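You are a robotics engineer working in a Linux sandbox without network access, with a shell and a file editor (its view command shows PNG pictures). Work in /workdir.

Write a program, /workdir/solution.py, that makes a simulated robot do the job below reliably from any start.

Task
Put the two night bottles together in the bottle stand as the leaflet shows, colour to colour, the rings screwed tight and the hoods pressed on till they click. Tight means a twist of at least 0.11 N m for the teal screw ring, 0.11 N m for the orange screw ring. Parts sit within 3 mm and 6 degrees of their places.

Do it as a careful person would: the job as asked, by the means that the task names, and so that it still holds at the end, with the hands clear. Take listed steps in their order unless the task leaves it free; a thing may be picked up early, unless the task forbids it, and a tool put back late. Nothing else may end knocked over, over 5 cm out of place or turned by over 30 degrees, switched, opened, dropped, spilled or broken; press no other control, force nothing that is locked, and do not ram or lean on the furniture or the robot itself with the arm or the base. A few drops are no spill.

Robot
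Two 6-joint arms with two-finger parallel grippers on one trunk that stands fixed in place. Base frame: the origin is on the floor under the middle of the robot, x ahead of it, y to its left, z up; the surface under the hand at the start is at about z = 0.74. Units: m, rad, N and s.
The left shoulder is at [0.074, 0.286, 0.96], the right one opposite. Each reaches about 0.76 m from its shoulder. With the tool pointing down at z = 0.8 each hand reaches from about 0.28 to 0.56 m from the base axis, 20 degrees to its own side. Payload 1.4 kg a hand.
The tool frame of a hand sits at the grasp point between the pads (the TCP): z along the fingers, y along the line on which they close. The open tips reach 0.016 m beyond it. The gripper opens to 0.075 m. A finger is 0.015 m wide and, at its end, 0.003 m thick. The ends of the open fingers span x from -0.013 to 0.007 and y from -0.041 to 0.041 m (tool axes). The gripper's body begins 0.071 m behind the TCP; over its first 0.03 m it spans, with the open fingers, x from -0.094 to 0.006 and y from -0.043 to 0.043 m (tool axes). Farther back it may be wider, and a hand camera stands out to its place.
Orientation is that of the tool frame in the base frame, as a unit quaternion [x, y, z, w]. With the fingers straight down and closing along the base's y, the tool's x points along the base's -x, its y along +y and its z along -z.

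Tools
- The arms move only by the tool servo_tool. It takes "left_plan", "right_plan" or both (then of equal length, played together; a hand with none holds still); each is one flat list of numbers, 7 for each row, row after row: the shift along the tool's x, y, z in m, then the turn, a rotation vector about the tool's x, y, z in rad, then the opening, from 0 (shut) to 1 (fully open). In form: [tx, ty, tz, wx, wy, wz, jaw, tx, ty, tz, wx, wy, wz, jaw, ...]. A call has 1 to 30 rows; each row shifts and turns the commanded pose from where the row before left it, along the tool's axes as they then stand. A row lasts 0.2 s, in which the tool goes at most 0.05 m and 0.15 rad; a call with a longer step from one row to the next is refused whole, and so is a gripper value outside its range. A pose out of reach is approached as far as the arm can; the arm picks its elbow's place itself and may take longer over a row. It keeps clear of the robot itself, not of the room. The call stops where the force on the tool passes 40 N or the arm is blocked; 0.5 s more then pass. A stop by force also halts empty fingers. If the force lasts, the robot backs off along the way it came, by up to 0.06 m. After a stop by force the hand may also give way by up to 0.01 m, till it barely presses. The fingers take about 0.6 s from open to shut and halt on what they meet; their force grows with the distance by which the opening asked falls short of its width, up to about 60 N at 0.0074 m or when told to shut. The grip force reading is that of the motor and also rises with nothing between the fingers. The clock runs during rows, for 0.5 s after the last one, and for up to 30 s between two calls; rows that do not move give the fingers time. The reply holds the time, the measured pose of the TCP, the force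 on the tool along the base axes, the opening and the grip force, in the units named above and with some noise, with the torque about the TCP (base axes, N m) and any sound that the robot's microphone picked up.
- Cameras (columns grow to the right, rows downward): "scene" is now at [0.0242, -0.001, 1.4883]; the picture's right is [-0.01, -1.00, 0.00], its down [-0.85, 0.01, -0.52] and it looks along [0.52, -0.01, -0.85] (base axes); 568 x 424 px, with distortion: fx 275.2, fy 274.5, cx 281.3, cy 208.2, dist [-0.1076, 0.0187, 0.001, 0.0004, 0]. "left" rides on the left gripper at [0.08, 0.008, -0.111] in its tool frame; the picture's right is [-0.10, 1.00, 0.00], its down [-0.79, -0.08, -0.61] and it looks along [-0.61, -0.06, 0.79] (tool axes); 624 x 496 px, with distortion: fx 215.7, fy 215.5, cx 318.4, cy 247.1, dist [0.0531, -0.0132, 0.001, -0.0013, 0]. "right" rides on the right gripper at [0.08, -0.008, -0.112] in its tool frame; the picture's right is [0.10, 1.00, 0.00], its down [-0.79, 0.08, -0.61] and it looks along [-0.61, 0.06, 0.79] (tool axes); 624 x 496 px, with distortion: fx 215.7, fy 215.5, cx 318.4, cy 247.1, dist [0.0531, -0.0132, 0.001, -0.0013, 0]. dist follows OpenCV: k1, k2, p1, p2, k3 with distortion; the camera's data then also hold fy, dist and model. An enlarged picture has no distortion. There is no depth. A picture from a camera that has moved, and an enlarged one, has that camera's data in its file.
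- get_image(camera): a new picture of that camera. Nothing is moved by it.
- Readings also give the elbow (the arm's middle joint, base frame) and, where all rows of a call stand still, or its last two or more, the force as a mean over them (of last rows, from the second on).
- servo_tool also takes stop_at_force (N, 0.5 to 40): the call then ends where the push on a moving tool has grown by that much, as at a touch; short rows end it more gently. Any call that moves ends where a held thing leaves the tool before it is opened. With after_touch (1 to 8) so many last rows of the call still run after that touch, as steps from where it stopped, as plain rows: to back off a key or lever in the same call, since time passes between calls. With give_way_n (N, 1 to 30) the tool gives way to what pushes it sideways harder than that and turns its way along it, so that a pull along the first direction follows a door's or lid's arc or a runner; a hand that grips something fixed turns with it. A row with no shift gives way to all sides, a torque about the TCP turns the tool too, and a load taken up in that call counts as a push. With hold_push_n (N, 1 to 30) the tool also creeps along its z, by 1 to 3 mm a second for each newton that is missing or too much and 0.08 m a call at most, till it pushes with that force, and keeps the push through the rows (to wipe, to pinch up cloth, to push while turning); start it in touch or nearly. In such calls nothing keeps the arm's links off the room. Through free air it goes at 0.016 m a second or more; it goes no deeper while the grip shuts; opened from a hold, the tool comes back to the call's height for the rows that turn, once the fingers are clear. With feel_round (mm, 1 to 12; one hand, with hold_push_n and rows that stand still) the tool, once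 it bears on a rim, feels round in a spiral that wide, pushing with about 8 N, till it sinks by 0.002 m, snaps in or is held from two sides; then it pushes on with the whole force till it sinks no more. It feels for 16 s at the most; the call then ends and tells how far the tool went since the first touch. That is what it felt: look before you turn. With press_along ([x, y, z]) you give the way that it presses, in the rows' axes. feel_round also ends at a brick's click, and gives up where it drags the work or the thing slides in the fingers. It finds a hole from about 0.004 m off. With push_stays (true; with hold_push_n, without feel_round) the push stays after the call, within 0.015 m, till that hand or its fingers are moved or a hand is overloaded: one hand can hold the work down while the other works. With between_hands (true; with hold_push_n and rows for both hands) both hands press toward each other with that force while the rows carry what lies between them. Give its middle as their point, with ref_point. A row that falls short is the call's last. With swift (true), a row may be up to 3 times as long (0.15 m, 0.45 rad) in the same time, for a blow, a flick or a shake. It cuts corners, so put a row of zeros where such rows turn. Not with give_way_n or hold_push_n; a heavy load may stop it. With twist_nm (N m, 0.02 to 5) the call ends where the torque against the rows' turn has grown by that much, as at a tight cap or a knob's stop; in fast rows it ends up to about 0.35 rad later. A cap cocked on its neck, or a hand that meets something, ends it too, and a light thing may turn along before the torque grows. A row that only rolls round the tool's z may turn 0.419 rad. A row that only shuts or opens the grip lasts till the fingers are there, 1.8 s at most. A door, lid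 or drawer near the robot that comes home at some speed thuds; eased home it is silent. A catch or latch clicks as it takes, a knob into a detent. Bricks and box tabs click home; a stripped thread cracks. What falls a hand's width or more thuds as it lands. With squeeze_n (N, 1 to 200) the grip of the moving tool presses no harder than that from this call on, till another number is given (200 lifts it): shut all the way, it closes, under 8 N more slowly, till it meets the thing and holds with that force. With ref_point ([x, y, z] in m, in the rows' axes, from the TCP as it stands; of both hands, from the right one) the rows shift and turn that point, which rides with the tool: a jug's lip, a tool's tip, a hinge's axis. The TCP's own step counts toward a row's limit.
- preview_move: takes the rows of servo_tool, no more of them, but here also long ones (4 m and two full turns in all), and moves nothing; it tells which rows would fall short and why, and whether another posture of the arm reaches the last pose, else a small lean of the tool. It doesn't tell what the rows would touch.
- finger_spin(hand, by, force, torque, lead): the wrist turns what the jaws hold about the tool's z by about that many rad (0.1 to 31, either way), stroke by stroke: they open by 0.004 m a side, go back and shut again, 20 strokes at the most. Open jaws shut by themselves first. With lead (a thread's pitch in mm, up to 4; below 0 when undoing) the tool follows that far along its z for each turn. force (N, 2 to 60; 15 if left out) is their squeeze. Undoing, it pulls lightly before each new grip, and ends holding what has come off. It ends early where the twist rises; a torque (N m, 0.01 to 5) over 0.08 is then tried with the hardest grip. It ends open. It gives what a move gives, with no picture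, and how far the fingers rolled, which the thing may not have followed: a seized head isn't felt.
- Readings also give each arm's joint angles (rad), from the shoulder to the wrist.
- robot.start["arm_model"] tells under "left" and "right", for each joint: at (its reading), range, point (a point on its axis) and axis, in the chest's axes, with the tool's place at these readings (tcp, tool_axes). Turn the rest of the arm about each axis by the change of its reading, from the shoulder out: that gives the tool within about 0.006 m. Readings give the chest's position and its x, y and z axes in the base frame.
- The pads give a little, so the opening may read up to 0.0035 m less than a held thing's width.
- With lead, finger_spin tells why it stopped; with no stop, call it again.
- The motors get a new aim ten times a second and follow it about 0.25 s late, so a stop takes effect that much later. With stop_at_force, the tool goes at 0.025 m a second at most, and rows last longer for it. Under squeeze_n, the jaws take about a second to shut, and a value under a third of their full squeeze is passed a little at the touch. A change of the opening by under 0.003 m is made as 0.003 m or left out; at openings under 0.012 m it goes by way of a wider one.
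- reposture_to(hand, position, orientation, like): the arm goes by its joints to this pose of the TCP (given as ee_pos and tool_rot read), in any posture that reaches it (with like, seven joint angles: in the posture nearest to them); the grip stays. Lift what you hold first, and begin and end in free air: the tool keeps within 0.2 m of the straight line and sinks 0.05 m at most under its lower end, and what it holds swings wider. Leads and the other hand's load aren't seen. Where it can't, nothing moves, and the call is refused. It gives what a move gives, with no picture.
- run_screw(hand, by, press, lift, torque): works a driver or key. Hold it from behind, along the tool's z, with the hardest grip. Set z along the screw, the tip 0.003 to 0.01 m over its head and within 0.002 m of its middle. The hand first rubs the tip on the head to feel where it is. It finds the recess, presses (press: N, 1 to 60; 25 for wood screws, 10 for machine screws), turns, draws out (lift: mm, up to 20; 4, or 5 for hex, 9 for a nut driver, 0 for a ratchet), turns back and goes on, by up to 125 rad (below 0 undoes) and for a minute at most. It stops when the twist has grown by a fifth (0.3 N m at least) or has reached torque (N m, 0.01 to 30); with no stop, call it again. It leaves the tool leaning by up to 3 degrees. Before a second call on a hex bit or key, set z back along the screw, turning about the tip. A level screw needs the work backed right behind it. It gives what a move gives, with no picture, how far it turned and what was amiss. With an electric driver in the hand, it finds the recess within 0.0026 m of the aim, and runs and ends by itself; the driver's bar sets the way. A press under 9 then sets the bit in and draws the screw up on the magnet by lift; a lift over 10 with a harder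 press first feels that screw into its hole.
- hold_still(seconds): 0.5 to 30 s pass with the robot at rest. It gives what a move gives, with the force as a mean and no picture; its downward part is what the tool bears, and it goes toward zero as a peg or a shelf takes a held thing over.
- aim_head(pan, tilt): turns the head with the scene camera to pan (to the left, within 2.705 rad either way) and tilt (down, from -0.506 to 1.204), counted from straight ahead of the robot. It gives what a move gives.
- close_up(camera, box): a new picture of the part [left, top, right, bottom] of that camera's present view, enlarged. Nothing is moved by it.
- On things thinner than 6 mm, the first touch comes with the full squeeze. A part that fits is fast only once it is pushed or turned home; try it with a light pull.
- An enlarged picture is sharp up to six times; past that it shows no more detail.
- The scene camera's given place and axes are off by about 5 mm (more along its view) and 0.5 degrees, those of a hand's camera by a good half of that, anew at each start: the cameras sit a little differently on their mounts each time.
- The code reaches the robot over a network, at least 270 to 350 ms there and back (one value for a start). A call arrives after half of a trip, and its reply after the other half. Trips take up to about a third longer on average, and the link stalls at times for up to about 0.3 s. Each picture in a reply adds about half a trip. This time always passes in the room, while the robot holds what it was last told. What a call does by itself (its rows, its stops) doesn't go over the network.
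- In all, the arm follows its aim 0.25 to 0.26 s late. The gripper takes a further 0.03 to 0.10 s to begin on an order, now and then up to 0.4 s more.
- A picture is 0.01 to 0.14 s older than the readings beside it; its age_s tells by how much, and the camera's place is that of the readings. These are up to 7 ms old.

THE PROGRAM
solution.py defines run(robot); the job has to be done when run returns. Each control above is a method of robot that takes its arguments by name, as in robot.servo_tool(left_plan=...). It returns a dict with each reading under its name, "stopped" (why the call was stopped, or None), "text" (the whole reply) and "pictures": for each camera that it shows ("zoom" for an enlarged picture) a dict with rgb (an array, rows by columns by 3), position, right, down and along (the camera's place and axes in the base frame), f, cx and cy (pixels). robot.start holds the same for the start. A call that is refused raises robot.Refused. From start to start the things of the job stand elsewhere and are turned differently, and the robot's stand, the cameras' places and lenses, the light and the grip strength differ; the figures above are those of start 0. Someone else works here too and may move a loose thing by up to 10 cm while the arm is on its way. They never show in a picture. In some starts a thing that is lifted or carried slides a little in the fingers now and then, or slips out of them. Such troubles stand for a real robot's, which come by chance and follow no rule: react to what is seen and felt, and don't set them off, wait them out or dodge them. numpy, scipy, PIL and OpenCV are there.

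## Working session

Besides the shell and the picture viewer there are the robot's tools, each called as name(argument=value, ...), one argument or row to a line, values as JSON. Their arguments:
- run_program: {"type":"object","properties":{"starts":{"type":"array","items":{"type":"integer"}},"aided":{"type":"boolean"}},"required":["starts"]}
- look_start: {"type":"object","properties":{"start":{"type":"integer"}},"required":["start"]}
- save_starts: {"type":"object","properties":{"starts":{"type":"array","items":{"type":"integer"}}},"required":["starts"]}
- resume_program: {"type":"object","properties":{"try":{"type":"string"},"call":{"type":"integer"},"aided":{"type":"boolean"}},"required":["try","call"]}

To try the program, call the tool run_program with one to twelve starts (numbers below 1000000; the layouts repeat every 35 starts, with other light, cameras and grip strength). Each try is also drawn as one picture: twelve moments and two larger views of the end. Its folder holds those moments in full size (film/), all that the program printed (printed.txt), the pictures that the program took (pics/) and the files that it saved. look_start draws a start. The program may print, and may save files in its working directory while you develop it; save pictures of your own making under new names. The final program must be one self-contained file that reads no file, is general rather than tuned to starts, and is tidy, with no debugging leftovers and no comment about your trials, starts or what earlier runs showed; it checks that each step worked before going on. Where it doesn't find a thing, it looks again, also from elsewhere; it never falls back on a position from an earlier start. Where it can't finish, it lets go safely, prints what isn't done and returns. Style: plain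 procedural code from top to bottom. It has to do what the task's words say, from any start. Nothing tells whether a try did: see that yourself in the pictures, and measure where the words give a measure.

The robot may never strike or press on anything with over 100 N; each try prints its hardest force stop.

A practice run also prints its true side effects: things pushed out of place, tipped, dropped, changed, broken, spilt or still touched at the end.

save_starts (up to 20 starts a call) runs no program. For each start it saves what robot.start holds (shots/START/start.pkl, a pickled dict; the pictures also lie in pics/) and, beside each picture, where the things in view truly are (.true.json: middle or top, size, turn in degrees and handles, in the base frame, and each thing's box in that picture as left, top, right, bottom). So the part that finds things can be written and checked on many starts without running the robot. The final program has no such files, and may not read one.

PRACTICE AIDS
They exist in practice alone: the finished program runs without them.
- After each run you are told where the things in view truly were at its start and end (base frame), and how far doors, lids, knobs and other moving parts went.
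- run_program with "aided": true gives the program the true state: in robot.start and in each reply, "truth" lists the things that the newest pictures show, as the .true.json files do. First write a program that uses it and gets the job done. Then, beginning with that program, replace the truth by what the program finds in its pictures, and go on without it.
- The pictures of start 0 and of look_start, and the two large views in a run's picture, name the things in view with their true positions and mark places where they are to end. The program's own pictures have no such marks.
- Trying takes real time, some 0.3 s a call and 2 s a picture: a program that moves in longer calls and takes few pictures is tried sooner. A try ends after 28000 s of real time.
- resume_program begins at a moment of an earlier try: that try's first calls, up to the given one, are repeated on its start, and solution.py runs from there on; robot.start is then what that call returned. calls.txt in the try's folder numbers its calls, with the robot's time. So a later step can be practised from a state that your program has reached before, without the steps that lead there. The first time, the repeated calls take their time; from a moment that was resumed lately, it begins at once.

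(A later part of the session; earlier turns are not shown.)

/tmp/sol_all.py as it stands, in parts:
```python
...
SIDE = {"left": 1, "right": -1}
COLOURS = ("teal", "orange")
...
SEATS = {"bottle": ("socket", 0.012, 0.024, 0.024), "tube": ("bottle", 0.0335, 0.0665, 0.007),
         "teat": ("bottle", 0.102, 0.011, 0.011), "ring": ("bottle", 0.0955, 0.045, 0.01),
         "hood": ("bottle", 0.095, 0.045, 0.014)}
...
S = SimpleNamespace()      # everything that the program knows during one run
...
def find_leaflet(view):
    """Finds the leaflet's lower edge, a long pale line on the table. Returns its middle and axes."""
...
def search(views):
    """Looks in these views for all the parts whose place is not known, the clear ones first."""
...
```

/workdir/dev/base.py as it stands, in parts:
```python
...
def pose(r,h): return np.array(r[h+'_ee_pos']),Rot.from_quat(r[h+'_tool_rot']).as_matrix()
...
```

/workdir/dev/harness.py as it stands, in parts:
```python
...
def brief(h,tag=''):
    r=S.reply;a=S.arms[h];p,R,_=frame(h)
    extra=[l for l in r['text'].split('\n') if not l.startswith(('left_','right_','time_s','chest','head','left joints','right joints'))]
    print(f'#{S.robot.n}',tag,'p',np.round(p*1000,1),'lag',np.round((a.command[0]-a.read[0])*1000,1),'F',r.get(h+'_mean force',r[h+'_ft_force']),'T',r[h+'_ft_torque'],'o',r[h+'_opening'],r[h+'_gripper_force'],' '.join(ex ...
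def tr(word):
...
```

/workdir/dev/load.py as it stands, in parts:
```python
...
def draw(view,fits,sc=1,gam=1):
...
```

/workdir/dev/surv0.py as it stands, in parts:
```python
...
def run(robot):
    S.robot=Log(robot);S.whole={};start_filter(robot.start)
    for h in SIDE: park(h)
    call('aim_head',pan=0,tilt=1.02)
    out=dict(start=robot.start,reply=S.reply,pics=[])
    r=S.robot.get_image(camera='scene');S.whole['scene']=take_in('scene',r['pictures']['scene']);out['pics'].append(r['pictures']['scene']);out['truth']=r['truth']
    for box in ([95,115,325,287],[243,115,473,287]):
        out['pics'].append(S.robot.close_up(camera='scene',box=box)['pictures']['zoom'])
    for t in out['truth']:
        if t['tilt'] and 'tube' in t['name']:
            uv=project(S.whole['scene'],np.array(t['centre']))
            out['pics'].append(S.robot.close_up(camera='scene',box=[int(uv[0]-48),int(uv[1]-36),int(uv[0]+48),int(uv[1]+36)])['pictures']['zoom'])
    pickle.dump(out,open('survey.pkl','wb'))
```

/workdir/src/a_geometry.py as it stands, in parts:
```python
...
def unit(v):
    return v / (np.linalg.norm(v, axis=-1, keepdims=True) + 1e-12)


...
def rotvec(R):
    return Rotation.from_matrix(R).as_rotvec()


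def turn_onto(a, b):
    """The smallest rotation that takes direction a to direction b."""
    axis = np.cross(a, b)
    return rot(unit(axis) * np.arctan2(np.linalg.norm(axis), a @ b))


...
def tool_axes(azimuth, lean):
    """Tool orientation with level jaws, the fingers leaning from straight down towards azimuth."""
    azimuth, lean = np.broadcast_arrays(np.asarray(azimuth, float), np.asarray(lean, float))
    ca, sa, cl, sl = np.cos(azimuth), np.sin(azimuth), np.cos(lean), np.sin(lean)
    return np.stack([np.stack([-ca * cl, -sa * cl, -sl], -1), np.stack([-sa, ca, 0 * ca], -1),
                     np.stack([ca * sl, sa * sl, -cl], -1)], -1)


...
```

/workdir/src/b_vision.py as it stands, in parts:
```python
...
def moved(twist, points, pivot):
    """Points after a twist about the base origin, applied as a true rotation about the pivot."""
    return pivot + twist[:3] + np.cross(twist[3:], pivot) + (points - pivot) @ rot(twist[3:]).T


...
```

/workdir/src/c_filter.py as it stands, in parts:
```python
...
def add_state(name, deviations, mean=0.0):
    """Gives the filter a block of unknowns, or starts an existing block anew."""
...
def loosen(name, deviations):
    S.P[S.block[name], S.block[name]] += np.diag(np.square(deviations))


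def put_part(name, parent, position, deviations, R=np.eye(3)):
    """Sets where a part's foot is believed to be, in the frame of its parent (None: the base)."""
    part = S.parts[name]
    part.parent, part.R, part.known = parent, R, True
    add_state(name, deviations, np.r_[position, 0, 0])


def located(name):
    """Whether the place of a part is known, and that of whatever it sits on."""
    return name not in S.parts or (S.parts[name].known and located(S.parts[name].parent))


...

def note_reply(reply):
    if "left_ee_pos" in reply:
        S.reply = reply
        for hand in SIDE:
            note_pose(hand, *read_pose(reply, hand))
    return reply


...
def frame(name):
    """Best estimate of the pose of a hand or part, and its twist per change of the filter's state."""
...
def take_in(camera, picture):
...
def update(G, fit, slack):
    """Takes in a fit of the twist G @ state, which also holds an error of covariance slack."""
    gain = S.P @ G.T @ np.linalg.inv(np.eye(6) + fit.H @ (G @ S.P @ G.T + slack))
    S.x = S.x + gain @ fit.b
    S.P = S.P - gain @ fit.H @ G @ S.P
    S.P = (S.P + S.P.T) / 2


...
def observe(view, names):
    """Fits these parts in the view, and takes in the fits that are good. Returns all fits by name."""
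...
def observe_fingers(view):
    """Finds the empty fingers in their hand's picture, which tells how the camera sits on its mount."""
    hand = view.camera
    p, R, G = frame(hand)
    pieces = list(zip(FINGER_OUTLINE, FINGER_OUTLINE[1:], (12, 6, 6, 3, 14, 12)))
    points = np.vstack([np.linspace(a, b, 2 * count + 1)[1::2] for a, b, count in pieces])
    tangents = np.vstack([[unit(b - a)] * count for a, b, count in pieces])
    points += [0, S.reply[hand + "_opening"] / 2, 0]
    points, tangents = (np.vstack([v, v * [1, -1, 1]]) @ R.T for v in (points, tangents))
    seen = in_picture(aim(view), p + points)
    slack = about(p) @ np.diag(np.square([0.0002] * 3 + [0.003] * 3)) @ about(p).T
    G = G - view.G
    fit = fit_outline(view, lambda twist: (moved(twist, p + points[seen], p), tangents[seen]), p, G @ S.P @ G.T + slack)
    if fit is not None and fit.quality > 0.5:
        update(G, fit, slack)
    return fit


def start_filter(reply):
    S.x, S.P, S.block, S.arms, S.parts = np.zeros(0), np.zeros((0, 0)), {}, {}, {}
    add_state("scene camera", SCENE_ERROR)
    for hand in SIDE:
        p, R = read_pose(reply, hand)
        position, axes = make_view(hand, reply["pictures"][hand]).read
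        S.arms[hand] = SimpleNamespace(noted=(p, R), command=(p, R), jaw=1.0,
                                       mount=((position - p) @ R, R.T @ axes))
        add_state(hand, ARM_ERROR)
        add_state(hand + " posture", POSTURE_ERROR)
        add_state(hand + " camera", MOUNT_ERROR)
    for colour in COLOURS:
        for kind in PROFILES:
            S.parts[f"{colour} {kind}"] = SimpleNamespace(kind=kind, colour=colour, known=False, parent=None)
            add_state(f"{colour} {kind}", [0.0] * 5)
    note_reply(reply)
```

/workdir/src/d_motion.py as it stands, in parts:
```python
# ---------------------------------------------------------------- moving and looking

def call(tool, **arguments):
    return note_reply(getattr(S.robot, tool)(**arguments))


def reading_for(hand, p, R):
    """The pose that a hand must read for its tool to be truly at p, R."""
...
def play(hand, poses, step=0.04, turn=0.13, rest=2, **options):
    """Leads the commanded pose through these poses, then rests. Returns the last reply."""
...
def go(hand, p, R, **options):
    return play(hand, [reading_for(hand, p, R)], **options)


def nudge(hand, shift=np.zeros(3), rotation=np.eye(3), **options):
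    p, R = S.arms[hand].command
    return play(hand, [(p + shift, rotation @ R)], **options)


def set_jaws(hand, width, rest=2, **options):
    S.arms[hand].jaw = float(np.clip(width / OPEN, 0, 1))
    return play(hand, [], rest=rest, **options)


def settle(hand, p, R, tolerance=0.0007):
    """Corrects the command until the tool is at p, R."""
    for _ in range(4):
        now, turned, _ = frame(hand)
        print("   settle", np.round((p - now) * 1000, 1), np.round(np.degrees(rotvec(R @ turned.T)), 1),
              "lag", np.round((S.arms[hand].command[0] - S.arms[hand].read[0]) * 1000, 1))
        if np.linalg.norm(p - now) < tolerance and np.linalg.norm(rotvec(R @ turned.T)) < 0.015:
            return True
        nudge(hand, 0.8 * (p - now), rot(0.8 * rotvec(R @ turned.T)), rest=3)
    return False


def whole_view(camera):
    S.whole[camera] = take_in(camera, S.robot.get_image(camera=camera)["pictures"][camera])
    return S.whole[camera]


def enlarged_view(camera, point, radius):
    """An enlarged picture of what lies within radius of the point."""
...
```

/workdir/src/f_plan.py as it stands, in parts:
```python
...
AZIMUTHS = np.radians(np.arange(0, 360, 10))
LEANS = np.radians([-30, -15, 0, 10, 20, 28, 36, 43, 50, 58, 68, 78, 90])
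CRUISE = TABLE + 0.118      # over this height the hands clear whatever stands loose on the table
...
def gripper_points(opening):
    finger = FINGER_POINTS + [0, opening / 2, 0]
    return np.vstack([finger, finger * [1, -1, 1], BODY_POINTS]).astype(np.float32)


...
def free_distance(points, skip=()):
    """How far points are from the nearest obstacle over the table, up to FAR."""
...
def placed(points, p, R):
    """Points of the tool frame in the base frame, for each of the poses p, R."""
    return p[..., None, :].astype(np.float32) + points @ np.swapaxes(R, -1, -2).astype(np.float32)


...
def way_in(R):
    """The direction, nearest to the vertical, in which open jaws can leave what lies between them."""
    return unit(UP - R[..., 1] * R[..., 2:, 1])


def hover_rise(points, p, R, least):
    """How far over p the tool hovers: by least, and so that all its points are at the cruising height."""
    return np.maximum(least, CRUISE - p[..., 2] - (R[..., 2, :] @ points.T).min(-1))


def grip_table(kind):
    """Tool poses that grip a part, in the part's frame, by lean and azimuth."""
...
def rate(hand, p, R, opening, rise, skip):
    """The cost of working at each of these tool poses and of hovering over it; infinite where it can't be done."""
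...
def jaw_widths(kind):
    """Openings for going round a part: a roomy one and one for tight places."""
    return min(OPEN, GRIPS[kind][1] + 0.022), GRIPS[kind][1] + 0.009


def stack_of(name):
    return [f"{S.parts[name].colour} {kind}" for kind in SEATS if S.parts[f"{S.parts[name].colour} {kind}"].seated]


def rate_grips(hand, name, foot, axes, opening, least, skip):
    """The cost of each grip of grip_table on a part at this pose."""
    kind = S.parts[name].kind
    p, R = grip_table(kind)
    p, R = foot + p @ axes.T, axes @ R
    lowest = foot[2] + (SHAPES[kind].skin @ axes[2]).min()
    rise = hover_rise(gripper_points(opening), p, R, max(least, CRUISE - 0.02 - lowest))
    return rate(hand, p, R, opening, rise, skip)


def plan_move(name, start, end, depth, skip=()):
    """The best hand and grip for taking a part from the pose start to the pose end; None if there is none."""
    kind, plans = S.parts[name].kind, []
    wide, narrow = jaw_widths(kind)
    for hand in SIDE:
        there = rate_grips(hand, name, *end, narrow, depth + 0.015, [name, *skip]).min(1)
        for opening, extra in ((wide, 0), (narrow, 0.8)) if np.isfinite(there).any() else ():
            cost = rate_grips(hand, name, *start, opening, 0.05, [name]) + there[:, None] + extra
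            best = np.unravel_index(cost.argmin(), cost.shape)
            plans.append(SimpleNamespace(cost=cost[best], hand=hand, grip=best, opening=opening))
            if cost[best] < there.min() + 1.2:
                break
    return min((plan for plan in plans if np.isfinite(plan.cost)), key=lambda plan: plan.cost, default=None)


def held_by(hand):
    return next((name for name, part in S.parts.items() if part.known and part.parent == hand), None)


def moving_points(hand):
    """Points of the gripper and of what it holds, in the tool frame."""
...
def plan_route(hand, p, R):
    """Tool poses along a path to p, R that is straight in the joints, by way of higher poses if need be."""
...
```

```bash
cd /workdir && python3 - <<'E'
s=open('src/d_motion.py').read()
a=s.index('def go(');b=s.index('def nudge')
s=s[:a]+s[b:]
a=s.index('def settle');b=s.index('def whole_view')
s=s[:a]+'''def upward_force(hand):
    return S.reply.get(hand + "_mean force", S.reply[hand + "_ft_force"])[2]


def check_move(hand, reply):
    name = held_by(hand)
    require(name is None or gripping(hand, name), f"the {name} slipped out of the {hand} hand")
    require(reply["stopped"] in (None, "out of reach"), f"the {hand} hand {reply['stopped']}")


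def gripping(hand, name):
    kind = S.parts[name].kind
    return -(0.3 if kind in SOFT else 0.15) * GRIPS[kind][1] < S.reply[hand + "_opening"] - GRIPS[kind][1] < 0.0025


def travel(hand, p, R):
    check_move(hand, play(hand, [reading_for(hand, *pose) for pose in plan_route(hand, p, R)], rest=4))


def park(hand):
    spot = np.array([0.25, 0.5 * SIDE[hand], 1.0])
    if np.linalg.norm(frame(hand)[0] - spot) > 0.04:
        travel(hand, spot, tool_axes(0, 0))


def approach(hand, goal, way, gaps, touch=7.0):
    """Steps towards the pose goal() along way, correcting the course at each of these distances from it.

    Returns the distance that is left, which is more than the last one if the tool met something."""
    for gap in gaps:
        (p, R), (now, turned, _) = goal(), frame(hand)
        miss = p + way * gap - now
        shift = miss - 0.2 * (miss - way * (miss @ way))
        check_move(hand, nudge(hand, shift, rot(0.7 * rotvec(R @ turned.T)), rest=3,
                               step=np.clip(np.linalg.norm(miss) / 4, 0.003, 0.02)))
        if upward_force(hand) > touch:
            break
    return (frame(hand)[0] - goal()[0]) @ way


def centre(hand, goal, way, gap, tolerance):
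    """Corrects the tool's place, at this distance from the pose goal(), until it is within the tolerance."""
    for _ in range(4):
        miss = goal()[0] + way * gap - frame(hand)[0]
        aside = np.linalg.norm(miss - way * (miss @ way))
        if aside < tolerance and abs(miss @ way) < max(tolerance, gap / 3):
            break
        approach(hand, goal, way, [gap])
    require(aside < 0.004, f"the {hand} hand does not get to its place")


def unload(hand):
    """Lifts the tool until it no longer presses, after a call that pushed."""
    for _ in range(6):
        force = upward_force(hand)
        if force < 4:
            break
        nudge(hand, UP * min(force / 2200, 0.01), step=0.003, rest=3)
    S.arms[hand].command = S.arms[hand].read[0], S.arms[hand].command[1]


def rise(hand, height, way=UP):
    check_move(hand, nudge(hand, way * height, step=np.clip(height / 6, 0.004, 0.015), rest=2))


'''+s[b:]
s=s.replace('''def call(tool, **arguments):
    return note_reply(getattr(S.robot, tool)(**arguments))
''','''class Setback(Exception):
    """A step did not work; the text says what was seen or felt."""


def require(condition, text):
    if not condition:
        raise Setback(text)


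def call(tool, **arguments):
    reply = note_reply(getattr(S.robot, tool)(**arguments))
    S.clicks += any(line.startswith("heard") and ("snap" in line or "click" in line) for line in reply["text"].split("\\n"))
    return reply
''')
s=s.replace('# ---------------------------------------------------------------- moving and looking','\n\n# ---------------------------------------------------------------- moving and looking')
open('src/d_motion.py','w').write(s)
s=open('src/c_filter.py').read()
s=s.replace('known=False, parent=None)','known=False, parent=None,\n                                                           seated=False)')
s=s.replace('''    add_state("scene camera"''','''    S.leaflet, S.clicks = None, 0
    add_state("scene camera"''')
s=s.replace('''    note_reply(reply)
''','''    note_reply(reply)
    S.whole = {camera: take_in(camera, reply["pictures"][camera]) for camera in SIDE}
''') if s.rstrip().endswith('note_reply(reply)') else 1/0
open('src/c_filter.py','w').write(s)
E
grep -n "S.whole = " src/c_filter.py; grep -h -B1 -A1 heard runs/016*/texts.txt | cut -c1-200
cat > src/g_steps.py <<'E'


# ---------------------------------------------------------------- keeping track of the parts

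def middle_of(name):
    p, R, _ = frame(name)
    return p + R[:, 2] * SHAPES[S.parts[name].kind].height / 2


def missing():
    return [name for name, part in S.parts.items() if not part.known and part.kind != "sleeve"]


def check_table(view):
    """Takes in all the parts in a view, and forgets those that should show plainly but are not there."""
    fits = observe(view, sorted(S.parts, key=lambda name: np.linalg.norm(frame(name)[0] - view.p) if located(name) else 0))
    for name, fit in fits.items():
        plain = fit.share > 0.55 and view.f[0] / np.linalg.norm(middle_of(name) - view.p) > 500
        if plain and fit.quality < 0.25 and S.parts[name].parent is None:
            kind = S.parts[name].kind
            for lost in [f"{colour} {kind}" for colour in COLOURS] if kind in PLATES else [name]:
                S.parts[lost].known = False
    return fits


def survey():
    """Finds the parts with the head's camera, and any that it doesn't show with the hands' cameras."""
    for hand in SIDE:
        park(hand)
    whole = whole_view("scene")
    S.leaflet = find_leaflet(whole)
    tiles = [enlarged_view("scene", np.array([0.47, y, TABLE]), 0.27) for y in (0.33, 0, -0.33)]
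    for tile in tiles:
        check_table(tile)
    search(tiles)
    for name in S.parts:
        if located(name) and S.parts[name].parent is None and frame(name)[1][2, 2] < 0.95:
            observe(enlarged_view("scene", middle_of(name), 0.07), S.parts)
    for hand, side in SIDE.items():
        for x, y, azimuth in ((0.33, 0.42, -0.5), (0.4, 0.2, -0.3), (0.4, 0.0, -0.7), (0.3, 0.1, -1.3)):
            if missing() and held_by(hand) is None:
                travel(hand, np.array([x, y * side, 0.97]), tool_axes(azimuth * side, 0.1))
                search([whole_view(hand)])
        park(hand)


def look_round(hand):
    """Checks the table from the hand's camera, and looks for what has been moved. True if all is as it was."""
    view, before = whole_view(hand), missing()
    check_table(view)
    if missing() == before:
        return True
    search([view])
    return False


def look_closely(hand, name, others=()):
    """Fits a part, and these others, in an enlarged picture. True if that part was seen."""
    shape = SHAPES[S.parts[name].kind]
    view = enlarged_view(hand, middle_of(name) - UP * 0.012 * bool(others), max(0.055, shape.height * 0.75))
    fits = observe(view, [*others, name])
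    return name in fits and fits[name].good


def take_hold(hand, name):
    """Notes that a part now rides with the hand, square between the pads."""
    (p, R, _), (foot, axes, _) = frame(hand), frame(name)
    across, axis = np.array([0.0, 1, 0]), unit(axes[:, 2] @ R * [1, 0, 1])
    put_part(name, hand, (foot - p) @ R * [1, 0, 1], [0.0005, 0.0003, 0.0005, 0.008, 0.01],
             np.stack([np.cross(across, axis), across, axis], -1))


def allow_for_sliding(name, slide, swing):
    """A held part may have slid along the pads, and swung about the line between them."""
    block = S.block[name]
    pivoting = np.r_[np.cross([0, 1, 0], S.x[block][:3] - [0, 0, 0.01]), 0, 1] * swing
    loosen(name, [slide, 0, slide, 0, 0])
    S.P[block, block] += np.outer(pivoting, pivoting)


def carrying_pose(hand, name, foot, axes, spin):
    """The tool pose that has the held part at foot, axes, with the jaws turned by spin about its axis."""
    (p, R, _), (own_foot, own_axes, _) = frame(hand), frame(name)
    across = R[:, 1] @ own_axes
    M = axes @ rot(UP * (spin - np.arctan2(-across[0], across[1]))) @ own_axes.T
    return foot + M @ (p - own_foot), M @ R


# ---------------------------------------------------------------- picking and placing

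def go_over(hand, p, R, height):
    """Parks the other hand, and takes this one to hover over the pose."""
    park(next(other for other in SIDE if other != hand))
    travel(hand, p + UP * height, R)


def pick(name, plan):
    hand, kind = plan.hand, S.parts[name].kind
    offset, hold = (table[plan.grip] for table in grip_table(kind))

    def goal():
        foot, axes, _ = frame(name)
        return foot + axes @ offset, axes @ hold

    S.arms[hand].jaw = plan.opening / OPEN
    height = rise_for(name, *frame(name)[:2], *goal(), plan.opening, 0.05)
    go_over(hand, *goal(), height)
    loosen(name, [0.003, 0.003, 0, 0, 0])
    require(look_round(hand), "something has been moved")
    way = way_in(goal()[1])
    for gap in (0.045, 0.022):
        approach(hand, goal, way, [gap])
        loosen(name, [0.001, 0.001, 0, 0, 0])
        if not look_closely(hand, name):
            S.parts[name].known = False
            raise Setback(f"the {name} is not where it was")
    centre(hand, goal, way, 0.018, 0.0015)
    left = approach(hand, goal, way, [0.009, 0.004, 0.0015, 0])
    require(left < 0.003, f"the fingers met something at the {name}")
    centre(hand, goal, way, 0, 0.0012)
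    set_jaws(hand, 0, rest=6, squeeze_n=GRIPS[kind][2])
    require(gripping(hand, name), f"the jaws did not close on the {name} as they should")
    take_hold(hand, name)
    rise(hand, height)


def bring(hand, name, end, depth, close, support):
    """Carries the held part to the pose end(), the last of the way straight down past the parts support."""
    narrow = jaw_widths(S.parts[name].kind)[1]
    p, R = (np.array(column) for column in zip(*(carrying_pose(hand, name, *end(), spin) for spin in AZIMUTHS)))
    height = rise_for(name, *end(), p, R, narrow, depth + 0.015)
    cost = rate(hand, p, R, narrow, height, support)
    require(np.isfinite(cost.min()), f"the {name} can't be taken to its place in this grip")
    best = cost.argmin()

    def goal():
        return carrying_pose(hand, name, *end(), AZIMUTHS[best])

    go_over(hand, *goal(), height[best])
    allow_for_sliding(name, 0.003, 0.08)
    unmoved = look_round(hand)
    require(unmoved or (all(map(located, support)) and np.linalg.norm(goal()[0] - p[best]) < 0.015), "the stand has been moved")
    require(look_closely(hand, name, support), f"the {name} does not show in the {hand} hand")
    for _ in range(3):
        if depth > close + 0.02:
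            centre(hand, goal, UP, depth + 0.01, 0.003)
        approach(hand, goal, UP, [close + 0.014, close + 0.007])
        allow_for_sliding(name, 0.001, 0.03)
        look_closely(hand, name, support)
        centre(hand, goal, UP, close + 0.005, 0.0008)
        left = approach(hand, goal, UP, [*np.arange(close, 0.004, -0.005), 0.003, 0.001, 0])
        if left < 0.0035:
            return
        rise(hand, close + 0.014 - left)
    raise Setback(f"the {name} does not go down into its place")


def let_go(hand, name, parent, deviations):
    """Opens the jaws, notes the part as resting on parent, and lifts the hand clear."""
    kind = S.parts[name].kind
    (foot, axes, _), (p, R, _) = frame(name), frame(parent)
    unload(hand)
    set_jaws(hand, jaw_widths(kind)[1] + 0.004, rest=4)
    put_part(name, parent, (foot - p) @ R, deviations, R.T @ turn_onto(UP, axes[:, 2]))
    rise(hand, 0.05, way_in(frame(hand)[1]))


def seat_of(name):
    """What a part is seated on, and the pose of its foot there."""
    base, height = f"{S.parts[name].colour} {SEATS[S.parts[name].kind][0]}", SEATS[S.parts[name].kind][1]
    p, R, _ = frame(base)
    return base, p + R[:, 2] * height, np.eye(3)


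def seat(hand, name):
    """Puts the held part in its place on the stand, and looks whether it sits right."""
    kind, colour = S.parts[name].kind, S.parts[name].colour
    _, height, depth, close = SEATS[kind]
    base, support = seat_of(name)[0], [f"{colour} socket", *stack_of(name)]
    loosen(f"{colour} socket", [0.001, 0.001, 0, 0, 0])
    S.clicks = 0
    bring(hand, name, lambda: seat_of(name)[1:], depth, close, support)
    if kind == "hood":
        press(hand, 24)
    let_go(hand, name, base, [0.0015, 0.0015, 0.002, 0.04, 0.04])
    loosen(f"{colour} socket", [0.0007, 0.0007, 0, 0, 0])
    if not look_closely(hand, name, support):
        loosen(name, [0.005, 0.005, 0.005, 0.2, 0.2])
        S.parts[name].known = look_closely(hand, name, support)
        require(S.parts[name].known, f"the {name} does not show in its place")
    foot, axes, _ = frame(name)
    miss = foot - seat_of(name)[1]
    require(np.linalg.norm((miss + axes[:, 2] * depth)[:2]) < 0.003 and miss[2] < 0.0025 and axes[2, 2] > np.cos(0.09),
            f"the {name} sits askew")
    S.parts[name].seated = True
    if kind == "teat":
        put_part(name, base, np.r_[S.x[S.block[name]][:2], height], [0.0007, 0.0007, 0.0003, 0.005, 0.005])
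    else:
        put_part(name, base, UP * height, [0.0004, 0.0004, 0.001 if kind == "ring" else 0.0003, 0.004, 0.004])


def press(hand, force):
    """Presses straight down with this force for a moment."""
    play(hand, [], rest=10, hold_push_n=force, press_along=(-UP @ S.arms[hand].command[1]).tolist())


def back_off():
    """After a setback: opens a hand that holds nothing, and lifts both hands clear of the table."""
    for hand in SIDE:
        name = held_by(hand)
        if name is not None and not gripping(hand, name):
            S.parts[name].known = False
            name = None
        if name is None and S.reply[hand + "_gripper_force"] > 2:
            set_jaws(hand, min(OPEN, S.reply[hand + "_opening"] + 0.014), rest=3)
        p, R, _ = frame(hand)
        height = hover_rise(moving_points(hand), p, R, 0)
        if height > 0.005 or free_distance(placed(moving_points(hand), p, R)).min() < 0.012:
            nudge(hand, UP * max(height, 0.04), step=0.012)


def fit_in(name):
    """Takes a part from wherever it is to its place on the stand."""
    kind = S.parts[name].kind
    if not all(map(located, (name, seat_of(name)[0]))) or missing():
        survey()
    require(located(name) and located(seat_of(name)[0]), f"the {name} or its place is not to be seen")
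    hand = S.parts[name].parent
    if hand not in SIDE:
        plan = plan_move(name, frame(name)[:2], seat_of(name)[1:], SEATS[kind][2], stack_of(name))
        require(plan is not None, f"the {name} can't be reached")
        pick(name, plan)
        hand = plan.hand
    seat(hand, name)


# ---------------------------------------------------------------- screwing

def plan_strokes(name):
    """The hand, the lean and the range of azimuths that turn a ring best."""
    foot, plans = seat_of(name)[1], []
    for hand in SIDE:
        cost = rate_grips(hand, name, foot - UP * 0.002, np.eye(3), OPEN, 0.05, stack_of(name))
        for lean, start, count in np.ndindex(len(LEANS), len(AZIMUTHS), 19):
            if count >= 5:
                worst = cost[lean, (start - np.arange(count + 1)) % len(AZIMUTHS)].max()
                plans.append((worst + 18 / (count - 2), hand, lean, AZIMUTHS[start], AZIMUTHS[count]))
    best = min(plans)
    require(np.isfinite(best[0]), f"the {name} can't be reached for turning")
    return best[1:]


def screw_on(name):
    """Screws a ring down in strokes. The push keeps the bottle from turning along, and limits the twist."""
    hand, lean, start, sweep = plan_strokes(name)
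    offset, hold = (table[lean, 0] for table in grip_table("ring"))
    support = [f"{S.parts[name].colour} socket", *(other for other in stack_of(name) if other != name)]
    pushing = dict(turn=0.1, rest=0, hold_push_n=16, press_along=(-UP @ hold).tolist())

    def goal(turned=0.0):
        spin = rot(UP * (start - turned))
        return frame(name)[0] + spin @ offset, spin @ hold

    def turned_so_far():
        across = frame(hand)[1][:, 1]
        return (start - np.arctan2(-across[0], across[1]) + 1) % (2 * np.pi) - 1

    def arc(first, last):
        """Poses from the present one round the ring's axis."""
        angles = np.linspace(first, last, int(abs(last - first) / 0.095) + 2)
        poses = [reading_for(hand, *goal(angle)) for angle in angles]
        p, R = S.arms[hand].command
        return [(p + spot - poses[0][0], axes) for spot, axes in poses[1:]]

    S.arms[hand].jaw = 1.0
    go_over(hand, *goal(), 0.05)
    look_round(hand)
    approach(hand, goal, UP, [0.025, 0.012])
    for _ in range(int(14 / sweep) + 3):
        loosen(name, [0, 0, 0.001, 0, 0])
        loosen(support[0], [0.0007, 0.0007, 0, 0, 0])
        require(look_closely(hand, name, support), f"the {name} does not show on its bottle")
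        approach(hand, goal, UP, [0.003, 0.001, 0])
        centre(hand, goal, UP, 0, 0.0009)
        set_jaws(hand, 0, rest=5, squeeze_n=40)
        require(gripping(hand, name), f"the jaws did not close on the {name} as they should")
        press(hand, 16)
        reply = play(hand, arc(0, sweep - 0.35), twist_nm=0.15, **pushing)
        S.x[S.block[name]][2] -= THREAD_PITCH * turned_so_far() / (2 * np.pi)
        tight = False
        if "torque" in (reply["stopped"] or ""):
            press(hand, 16)
            reply = play(hand, arc(turned_so_far(), turned_so_far() + 0.35), **pushing)
            tight = reply[hand + "_ft_torque"][2] > 0.17
        unload(hand)
        set_jaws(hand, OPEN, rest=3)
        rise(hand, 0.005)
        if tight:
            loosen(name, [0, 0, 0.001, 0, 0])
            look_closely(hand, name, support)
            if S.x[S.block[name]][2] < TIGHT_HEIGHT + 0.0012:
                return rise(hand, 0.045)
        check_move(hand, play(hand, arc(turned_so_far(), 0), rest=4))
    raise Setback(f"the {name} does not get tight")


# ---------------------------------------------------------------- the job

def attempt(step, name, tries=5):
    for _ in range(tries):
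        try:
            step(name)
            return True
        except Setback as setback:
            print(f"{setback}; trying again")
            back_off()
    return False


def share_out(kind):
    """Tubes and teats have no colour: gives each bottle the one that is easier to bring to it."""
    a, b = (f"{colour} {kind}" for colour in COLOURS)
    if located(a) and located(b):
        plans = [plan_move(name, frame(source)[:2], seat_of(name)[1:], SEATS[kind][2], [source, *stack_of(name)])
                 for name in (a, b) for source in (a, b)]
        costs = [plan.cost if plan else 20 for plan in plans]
        if costs[1] + costs[2] < costs[0] + costs[3]:
            S.block[a], S.block[b], S.parts[a].R, S.parts[b].R = S.block[b], S.block[a], S.parts[b].R, S.parts[a].R


def get_ready(robot):
    cv2.setNumThreads(1)
    S.robot = robot
    start_filter(robot.start)
    call("aim_head", pan=0.0, tilt=1.02)
    for hand in SIDE:
        park(hand)
        picture = robot.close_up(camera=hand, box=[230, 170, 430, 330])["pictures"]["zoom"]
        observe_fingers(take_in(hand, picture))
    survey()


def run(robot):
    get_ready(robot)
    for kind in SEATS:
        if kind in ("tube", "teat"):
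            share_out(kind)
        for colour in COLOURS:
            name = f"{colour} {kind}"
            if not attempt(fit_in, name) or (kind == "ring" and not attempt(screw_on, name, 3)):
                print("not done:", name)
                return
    for hand in SIDE:
        park(hand)
E
python3 - <<'E'
s=open('/workdir/src/f_plan.py').read()
a=s.index('def rate_grips');b=s.index('def plan_move')
s=s[:a]+'''def rise_for(name, foot, axes, p, R, opening, least):
    """How high the tool hovers over the poses p, R for picking or placing a part at foot, axes."""
    lowest = foot[2] + (SHAPES[S.parts[name].kind].skin @ axes[2]).min()
    return hover_rise(gripper_points(opening), p, R, max(least, CRUISE - 0.02 - lowest))


def rate_grips(hand, name, foot, axes, opening, least, skip):
    """The cost of each grip of grip_table on a part at this pose."""
    p, R = grip_table(S.parts[name].kind)
    p, R = foot + p @ axes.T, axes @ R
    return rate(hand, p, R, opening, rise_for(name, foot, axes, p, R, opening, least), skip)


'''+s[b:]
s=s.replace("opening, 0.05, [name])","opening, 0.05, [name, *skip])")
open('/workdir/src/f_plan.py','w').write(s)
E
```

```text
205:    S.whole = {camera: take_in(camera, reply["pictures"][camera]) for camera in SIDE}
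head pan, tilt: [0.239, 1.201]
heard: snap
```

```bash
cd /workdir && python3 - <<'E'
s=open('src/g_steps.py').read()
a=s.index('def attempt(');b=s.index('def share_out')
s=s[:a]+s[b:]
a=s.index('def run(robot)')
s=s[:a]+'''def still_to_do():
    """The parts that are not yet fitted, in the leaflet's order."""
    names = [f"{colour} {kind}" for kind in SEATS for colour in COLOURS]
    return [name for name in names if not (S.parts[name].seated and S.parts[name].fast)]


def assemble():
    setbacks = dict.fromkeys(S.parts, 0)
    while still_to_do():
        kind = S.parts[still_to_do()[0]].kind
        names = [name for name in still_to_do() if S.parts[name].kind == kind]
        name = min(names, key=lambda name: (not S.parts[name].seated, S.parts[name].parent is None, setbacks[name]))
        try:
            if S.parts[name].seated:
                screw_on(name)
            else:
                if kind in ("tube", "teat") and len(names) == 2:
                    share_out(kind)
                fit_in(name)
        except Setback as setback:
            print(f"{setback}")
            back_off()
            setbacks[name] += 1
            if setbacks[name] > 4:
                return


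def run(robot):
    get_ready(robot)
    assemble()
    for hand in SIDE:
        park(hand)
    print("Not done: " + ", ".join(still_to_do()) if still_to_do() else "Both bottles are put together.")
'''
s=s.replace('''    S.parts[name].seated = True
''','''    S.parts[name].seated, S.parts[name].fast = True, kind != "ring"
''')
s=s.replace('''                return rise(hand, 0.045)
''','''                S.parts[name].fast = True
                return rise(hand, 0.045)
''')
s=s.replace("    if located(a) and located(b):","    if all(S.parts[name].known and S.parts[name].parent is None for name in (a, b)):")
open('src/g_steps.py','w').write(s)
s=open('src/c_filter.py').read()
s=s.replace('seated=False)','seated=False, fast=False)')
open('src/c_filter.py','w').write(s)
E
cat > dev/devrun.py <<'E'
"""development wrapper: the real program plus logging, overlays and checkpoints"""
import sys,traceback,builtins;sys.path.insert(0,'/workdir/dev')
import load
from load import *
G=load.__dict__
LOG=None
def log(*a):
    LOG.write(f'#{S.robot.n} '+' '.join(str(x) for x in a)+'\n');LOG.flush()
class Log:
    def __init__(s,robot,n=0): s.r=robot;s.start=robot.start;s.Refused=robot.Refused;s.n=n;s.truth=robot.start.get('truth');s.f=open('texts.txt','w')
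    def __getattr__(s,name):
        def f(**k):
            s.n+=1
            r=getattr(s.r,name)(**k)
            if r.get('truth'): s.truth=r['truth']
            s.f.write(f"#{s.n} {name} { {a:(b if not a.endswith('_plan') else (len(b)//7,np.round(np.reshape(b,(-1,7))[:,:6].sum(0),4).tolist(),b[-1])) for a,b in k.items()} }\n{r['text']}\n\n");s.f.flush()
            extra=[l for l in r['text'].split('\n') if l and not l.startswith(('left_','right_','time_s','chest','head','left joints','right joints'))]
            if extra and name not in('get_image','close_up'): log('  TEXT',' '.join(extra)[:260])
            return r
        return f
mm=lambda v:np.round(np.asarray(v)*1000,1).tolist()
def checkpoint(tag=''):
    d={k:v for k,v in S.__dict__.items() if k not in('robot','whole')}
    d['reply']={k:v for k,v in d['reply'].items() if k!='pictures'}
    d['whole']={c:SimpleNamespace(**{k:x for k,x in v.__dict__.items() if k not in('rgb','gx','gy','maps','free','off_plates')}) for c,v in S.whole.items()}
    pickle.dump(d,open(f'state_{S.robot.n}.pkl','wb'));log('CHECKPOINT',tag,'t',S.reply['time_s'],'cpu %.0f'%time.process_time())
def terr(n):
    if not S.robot.truth or not located(n): return ''
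    c=middle_of(n);T=[t for t in S.robot.truth if t['name'].split()[-1]==S.parts[n].kind]
    if not T: return ''
    t=min(T,key=lambda t:np.linalg.norm(c-t['centre']));return 'true %s t%d est-true %s'%(np.round(np.array(t['centre'])*1000).astype(int).tolist(),t['tilt'],mm(c-t['centre']))
def wrap(name,before=None,after=None):
    f=G[name]
    def g(*a,**k):
        if before: before(*a,**k)
        r=f(*a,**k)
        if after: after(r,*a,**k)
        return r
    G[name]=g
def st(h):
    r=S.reply;return 'F %s T %s o %s/%s'%(np.round(r.get(h+'_mean force',r[h+'_ft_force']),1).tolist(),r[h+'_ft_torque'],r[h+'_opening'],r[h+'_gripper_force'])
last={}
def obs_after(f,view,names):
    last['f']=f
    if len(names)>1 or len(f)==0: cv2.imwrite(f'o{S.robot.n:03d}.jpg',draw(view,f))
    elif S.robot.n!=last.get('n'): cv2.imwrite(f'o{S.robot.n:03d}.jpg',draw(view,f))
    last['n']=S.robot.n
def fs(): return ' '.join('%s:%.2f/%d%s'%(n[0]+n.split()[1][:3],f.quality,f.surprise,'' if f.good else '!') for n,f in last['f'].items())
def inst():
    wrap('observe',after=obs_after)
    wrap('look_closely',after=lambda r,h,n,o=():log(' look',n,fs(),'x',mm(S.x[S.block[n]][:3]) if S.parts[n].parent else '',np.round(np.degrees(S.x[S.block[n]][3:]),1).tolist(),terr(n)))
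    wrap('check_table',after=lambda r,v:log(' check',v.camera,fs(),'missing',missing()))
    wrap('search',after=lambda r,v:log(' search',v[0].camera,'missing',missing()))
    wrap('accept',after=lambda r,n,*a:log('  found',n,mm(middle_of(n)),'tilt %d'%np.degrees(np.arccos(frame(n)[1][2,2])),terr(n)))
    wrap('observe_fingers',after=lambda f,v:log(' fingers',v.camera,f and round(f.quality,2)))
    wrap('fit_in',before=lambda n:checkpoint('fit_in '+n))
    wrap('screw_on',before=lambda n:checkpoint('screw_on '+n))
    wrap('seat',before=lambda h,n:checkpoint('seat '+n))
    wrap('pick',before=lambda n,p:log('pick',n,p.hand,'lean',round(np.degrees(LEANS[p.grip[0]])),'az',p.grip[1]*10,'cost %.1f'%p.cost,'open',mm(p.opening)))
    wrap('plan_strokes',after=lambda r,n:log('strokes',r[0],np.round(np.degrees([LEANS[r[1]],r[2],r[3]]))))
    wrap('travel',after=lambda r,h,p,R:log(' travel',h,mm(p),'miss',mm(p-frame(h)[0]),st(h)))
    wrap('approach',after=lambda r,h,goal,way,gaps,**k:log('  appr',mm(gaps[-1]),'miss',mm(goal()[0]+way*gaps[-1]-frame(h)[0]),'rot %.1f'%np.degrees(np.linalg.norm(rotvec(goal()[1]@frame(h)[1].T))),st(h)))
    wrap('set_jaws',after=lambda r,h,w,**k:log('  jaws',mm(w),st(h)))
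    wrap('press',after=lambda r,h,f:log('  press',mm(frame(h)[0]),st(h)))
    wrap('unload',before=lambda h:log('  unload from',mm(frame(h)[0]),st(h)),after=lambda r,h:log('  unloaded',mm(frame(h)[0]),st(h)))
    wrap('rise',after=lambda r,h,*a:log('  rise',st(h)))
    def pr(*a): log('PRINT',*a);builtins.print(f'#{S.robot.n}',*a)
    G['print']=pr
def run(robot):
    global LOG
    LOG=open('log.txt','w');inst()
    s=os.getcwd().split('_start')[-1];cfg=json.load(open('/workdir/dev/resume.json')) if os.path.exists('/workdir/dev/resume.json') else {}
    try:
        if robot.start['time_s']>0.5:
            r,n=cfg[s];S.__dict__.update(pickle.load(open(f'/workdir/runs/{r}/state_{n}.pkl','rb')));S.robot=Log(robot,n)
            G['get_ready']=lambda r:None;G['run'](S.robot)
        else:
            S.robot=Log(robot);G['run'](S.robot)
    except Exception:
        log(traceback.format_exc());builtins.print(traceback.format_exc()[-600:])
    log('END t',S.reply['time_s'],'cpu %.0f'%time.process_time())
E
cat > solution.py <<'E'
import sys; sys.path.insert(0,'/workdir/dev')
from devrun import run
E
cd dev && python3 -c "import devrun"
```

```text
(no output)
```

run_program(
  starts=[23,6],
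  aided=true,
)

```text
start 23: the program ran to its end; ended at 423 s after 212 calls; force stops 0; side effects: none; picture: runs/019_start23/film.png
truly, at the start (base frame, m): bottle stand middle [0.454, 0.05, 0.758], turned -90.0 degrees; teal wide bottle middle [0.301, 0.3, 0.79], turned -26.0 degrees; vent tube middle [0.55, 0.126, 0.779], turned -102.0 degrees; wide teat middle [0.356, 0.027, 0.759], turned -36.0 degrees; orange wide bottle middle [0.466, -0.109, 0.79], turned 3.0 degrees; vent tube middle [0.446, 0.261, 0.779], turned 160.0 degrees; wide teat middle [0.488, -0.193, 0.759], turned 84.0 degrees; teal screw ring middle [0.521, 0.377, 0.748], turned 10.0 degrees; teal bottle hood middle [0.529, 0.262, 0.767], turned 166.0 degrees; orange screw ring middle [0.346, -0.142, 0.748], turned -103.0 degrees; orange bottle hood middle [0.352, -0.318, 0.767], turned 21.0 degrees; tube holder middle [0.571, 0.04, 0.777], turned -88.0 degrees
truly, at the end (base frame, m): bottle stand middle [0.454, 0.05, 0.758], turned -90.0 degrees; teal wide bottle middle [0.459, 0.107, 0.802], turned -6.0 degrees; vent tube middle [0.461, -0.007, 0.825], turned -121.0 degrees; wide teat middle [0.461, 0.107, 0.873], turned 20.0 degrees; orange wide bottle middle [0.46, -0.007, 0.802], turned 17.0 degrees; vent tube middle [0.46, 0.107, 0.825], turned 143.0 degrees; wide teat middle [0.461, -0.007, 0.873], turned 115.0 degrees; teal screw ring middle [0.521, 0.377, 0.748], turned 10.0 degrees; teal bottle hood middle [0.529, 0.262, 0.767], turned 166.0 degrees; orange screw ring middle [0.346, -0.142, 0.748], turned -103.0 degrees; orange bottle hood middle [0.352, -0.318, 0.767], turned 21.0 degrees
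#194 the orange teat does not show in its place
#204 something has been moved
#212 the orange teat can't be reached
#212 the orange teat can't be reached
#212 the orange teat can't be reached
#212 Not done: orange teat, teal ring, orange ring, teal hood, orange hood

start 6: the program ran to its end; ended at 149 s after 78 calls; force stops 0; side effects: none; picture: runs/019_start6/film.png
truly, at the start (base frame, m): bottle stand middle [0.335, -0.059, 0.758], turned 94.0 degrees; teal wide bottle middle [0.491, 0.241, 0.79], turned -48.0 degrees; vent tube middle [0.478, 0.069, 0.779], turned -115.0 degrees; wide teat middle [0.407, 0.168, 0.759], turned -179.0 degrees; orange wide bottle middle [0.468, -0.18, 0.79], turned 3.0 degrees; vent tube middle [0.384, -0.259, 0.779], turned 138.0 degrees; wide teat middle [0.596, -0.344, 0.759], turned 55.0 degrees; teal screw ring middle [0.544, 0.332, 0.748], turned 0.0 degrees; teal bottle hood middle [0.268, 0.271, 0.767], turned -89.0 degrees; orange screw ring middle [0.445, -0.286, 0.748], turned 44.0 degrees; orange bottle hood middle [0.619, -0.248, 0.767], turned 152.0 degrees
truly, at the end (base frame, m): bottle stand middle [0.334, -0.059, 0.758], turned 94.0 degrees; teal wide bottle middle [0.337, -0.135, 0.808], turned -106.0 degrees; vent tube middle [0.478, 0.069, 0.779], turned -115.0 degrees; wide teat middle [0.407, 0.168, 0.759], turned -179.0 degrees; orange wide bottle middle [0.324, -0.005, 0.802], turned 34.0 degrees; vent tube middle [0.384, -0.259, 0.779], turned 138.0 degrees; wide teat middle [0.596, -0.344, 0.759], turned 55.0 degrees; teal screw ring middle [0.544, 0.332, 0.748], turned 0.0 degrees; teal bottle hood middle [0.268, 0.271, 0.767], turned -89.0 degrees; orange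 screw ring middle [0.445, -0.286, 0.748], turned 44.0 degrees; orange bottle hood middle [0.619, -0.248, 0.767], turned 152.0 degrees
#40 the teal bottle does not show in its place
#47 the teal bottle can't be reached
#76 the teal bottle can't be reached
#77 the teal bottle can't be reached
#77 the teal bottle can't be reached
#78 Not done: teal bottle, teal tube, orange tube, teal teat, orange teat, teal ring, orange ring, teal hood, orange hood
```

```bash
cd /workdir && cut -c1-200 runs/019_start6/log.txt | head -64
```

```text
#2  travel left [250.0, 500.0, 1000.0] miss [-1.5, -0.8, 1.2] F [-0.7, -0.8, -1.2] T [0.05, 0.05, 0.04] o 0.0751/0.1
#3  fingers left 0.99
#4  travel right [250.0, -500.0, 1000.0] miss [-1.2, 1.1, 0.7] F [2.4, -2.8, 1.5] T [-0.03, -0.04, 0.03] o 0.0751/0.1
#5  fingers right 0.99
#9  check scene  missing ['teal socket', 'teal bottle', 'teal tube', 'teal teat', 'teal ring', 'teal hood', 'orange socket', 'orange bottle', 'orange tube', 'orange teat', 'orange ring', 'orange hood'
#9  check scene  missing ['teal socket', 'teal bottle', 'teal tube', 'teal teat', 'teal ring', 'teal hood', 'orange socket', 'orange bottle', 'orange tube', 'orange teat', 'orange ring', 'orange hood'
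#9  check scene  missing ['teal socket', 'teal bottle', 'teal tube', 'teal teat', 'teal ring', 'teal hood', 'orange socket', 'orange bottle', 'orange tube', 'orange teat', 'orange ring', 'orange hood'
#9   found teal socket [338.0, -114.8, 758.0] tilt 0 
#9   found orange socket [330.5, -3.2, 758.0] tilt 0 
#9   found orange hood [621.5, -244.7, 767.0] tilt 0 true [619, -248, 767] t0 est-true [2.5, 3.3, 0.0]
#9   found teal hood [272.8, 267.9, 767.0] tilt 0 true [268, 271, 767] t0 est-true [4.8, -3.1, 0.0]
#9   found teal ring [549.3, 331.8, 748.5] tilt 0 true [544, 332, 748] t0 est-true [5.3, -0.2, 0.5]
#9   found teal tube [483.4, 69.7, 779.5] tilt 0 true [478, 69, 779] t0 est-true [5.4, 0.7, 0.5]
#9   found orange tube [389.8, -257.2, 779.5] tilt 0 true [384, -259, 779] t0 est-true [5.8, 1.8, 0.5]
#9   found teal teat [412.9, 168.2, 759.0] tilt 0 true [407, 168, 759] t0 est-true [5.9, 0.2, -0.0]
#9   found orange teat [602.4, -341.0, 759.0] tilt 0 true [596, -344, 759] t0 est-true [6.4, 3.0, -0.0]
#9   found teal bottle [496.2, 241.8, 790.0] tilt 0 true [491, 241, 790] t0 est-true [5.2, 0.8, 0.0]
#9   found orange bottle [474.7, -178.0, 790.0] tilt 0 true [468, -180, 790] t0 est-true [6.7, 2.0, 0.0]
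#9   found teal sleeve [576.2, -30.6, 777.0] tilt 0 
#9   found orange sleeve [576.0, 36.3, 777.0] tilt 0 
#9   found orange ring [452.3, -282.7, 748.5] tilt 0 true [445, -286, 748] t0 est-true [7.3, 3.3, 0.5]
#9  search scene missing []
#9 CHECKPOINT fit_in teal bottle t 6.5 cpu 5
#9 pick teal bottle left lean 20 az 350 cost 0.7 open 75.0
#10  travel left [493.6, 243.1, 910.3] miss [3.5, -2.4, -1.2] F [-4.5, 0.9, -0.5] T [0.03, 0.04, -0.02] o 0.0751/0.1
#11  check left ttea:0.86/0 tbot:0.80/0 trin:0.66/0 ttub:0.78/0 osle:0.70/0 tsle:0.64/1 obot:0.79/0 ohoo:0.60/4 otea:0.84/1 missing []
#12   appr 45.0 miss [-0.4, 0.5, -1.9] rot 0.6 F [0.1, 0.7, 1.7] T [0.03, 0.03, -0.05] o 0.0751/0.1
#13  look teal bottle tbot:0.59/0 x  [0.0, -0.0] true [491, 241, 790] t0 est-true [5.4, 1.6, -0.0]
#14   appr 22.0 miss [0.2, 0.4, 1.1] rot 0.4 F [0.4, 0.5, 2.0] T [0.07, 0.02, -0.04] o 0.0751/0.0
#15  look teal bottle tbot:0.62/0 x  [0.0, -0.0] true [491, 241, 790] t0 est-true [5.3, 1.5, -0.0]
#19   appr 0 miss [-0.1, 0.0, 0.1] rot 0.5 F [-1.8, -0.1, 1.4] T [0.04, 0.06, 0.05] o 0.0751/0.0
#20   jaws 0 F [-0.2, 0.2, 1.4] T [-0.02, 0.04, 0.0] o 0.0524/11.9
#21   rise F [0.7, 0.5, -2.3] T [-0.03, -0.02, -0.01] o 0.0524/12.9
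#21 CHECKPOINT seat teal bottle t 37.7 cpu 5
#22  travel left [338.1, -111.6, 909.5] miss [3.5, -1.4, -2.0] F [-1.2, 1.3, 0.9] T [0.03, 0.01, 0.0] o 0.0524/12.3
#23  check left tbot:0.65/0 tsoc:0.69/2 obot:0.76/0 tsle:0.76/5 ohoo:0.63/1 missing []
#24  look teal bottle tsoc:0.83/3 tbot:0.60/0 x [20.8, 0.0, 68.7] [0.1, -0.7] true [330, -111, 886] t1 est-true [7.7, 0.2, -2.1]
#26   appr 31.0 miss [-1.1, 0.5, 1.0] rot 0.5 F [-0.6, 0.3, 1.9] T [0.07, -0.01, 0.01] o 0.0524/12.7
#27  look teal bottle tsoc:0.94/1 tbot:0.53/0 x [20.8, 0.0, 68.7] [0.1, -0.8] true [335, -112, 833] t1 est-true [7.8, -1.1, -2.3]
#28   appr 29.0 miss [-1.8, 0.3, 0.7] rot 0.1 F [0.7, -1.7, 0.9] T [0.1, 0.03, 0.04] o 0.0524/12.4
#29   appr 29.0 miss [-0.8, 0.1, 1.4] rot 0.4 F [-1.3, 0.8, -0.5] T [0.02, -0.04, 0.02] o 0.0524/12.6
#35   appr 0 miss [-6.1, 12.0, -1.1] rot 3.7 F [3.8, -7.4, 8.1] T [-0.18, -0.05, 0.11] o 0.0517/15.4
#35   unload from [344.3, -122.4, 824.9] F [3.8, -7.4, 8.1] T [-0.18, -0.05, 0.11] o 0.0517/15.4
#36   unloaded [344.0, -120.7, 826.2] F [0.6, -3.7, 2.9] T [-0.21, -0.1, -0.01] o 0.0511/13.1
#37   jaws 68.0 F [-3.4, 4.3, 0.4] T [-0.08, -0.02, 0.03] o 0.0682/0.1
#38   rise F [1.3, -1.4, -2.3] T [-0.06, 0.01, 0.03] o 0.0682/0.0
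#39  look teal bottle tsoc:0.89/1 tbot:0.23/15! x [8.5, -15.9, 13.4] [0.0, 0.0] true [337, -135, 808] t38 est-true [9.4, 8.7, -4.6]
#40  look teal bottle tsoc:0.88/0 tbot:0.21/1! x [8.5, -15.9, 13.4] [0.0, 0.0] true [337, -135, 808] t38 est-true [9.4, 8.7, -4.6]
#40 PRINT the teal bottle does not show in its place
#41 CHECKPOINT fit_in teal bottle t 74.0 cpu 6
#42  travel left [250.0, 500.0, 1000.0] miss [15.7, -31.0, 11.3] F [3.1, 3.0, 1.3] T [0.04, -0.03, 0.02] o 0.0682/0.0
#46  check scene osoc:0.71/2 thoo:0.63/0 ttea:0.91/0 ttub:0.74/0 tsle:0.73/0 osle:0.81/2 trin:0.67/0 missing ['teal bottle']
#46  check scene osoc:0.70/1 tsoc:0.56/2 thoo:0.66/0 ttea:0.91/0 otub:0.81/0 ttub:0.77/0 obot:0.87/0 orin:0.79/0 tsle:0.83/3 osle:0.79/2 trin:0.65/0 ohoo:0.85/0 otea:0.86/0 missing ['teal bottle']
#46  check scene osoc:0.71/1 tsoc:0.59/1 otub:0.77/0 obot:0.92/0 orin:0.78/0 tsle:0.88/2 osle:0.63/0 ohoo:0.84/0 otea:0.84/0 missing ['teal bottle']
#46   found teal bottle [359.9, -138.1, 769.9] tilt 87 true [337, -135, 808] t38 est-true [22.9, -3.1, -38.1]
#46  search scene missing []
#47 PRINT the teal bottle can't be reached
#47 CHECKPOINT fit_in orange bottle t 81.0 cpu 9
#47 pick orange bottle right lean 10 az 20 cost 0.5 open 75.0
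#48  travel right [473.0, -176.9, 909.9] miss [1.5, 0.7, -0.3] F [-3.1, -0.9, 0.0] T [-0.02, 0.06, -0.02] o 0.0751/0.1
#49  check right tbot:0.35/2 orin:0.29/11! obot:0.79/16 osoc:0.83/14 ohoo:0.74/9 otea:0.78/8 ttub:0.85/4 osle:0.92/0 ttea:0.84/1 trin:0.65/1 missing []
#50   appr 45.0 miss [0.2, -1.2, -0.1] rot 0.5 F [-0.4, -0.3, 1.6] T [-0.03, 0.03, 0.0] o 0.0751/0.1
#51  look orange bottle obot:0.65/0 x  [0.0, -0.0] true [468, -180, 790] t0 est-true [6.8, 2.6, 0.0]
#52   appr 22.0 miss [0.2, 1.2, 0.8] rot 0.4 F [0.4, 0.1, 1.4] T [-0.03, 0.04, -0.01] o 0.0751/0.1
```

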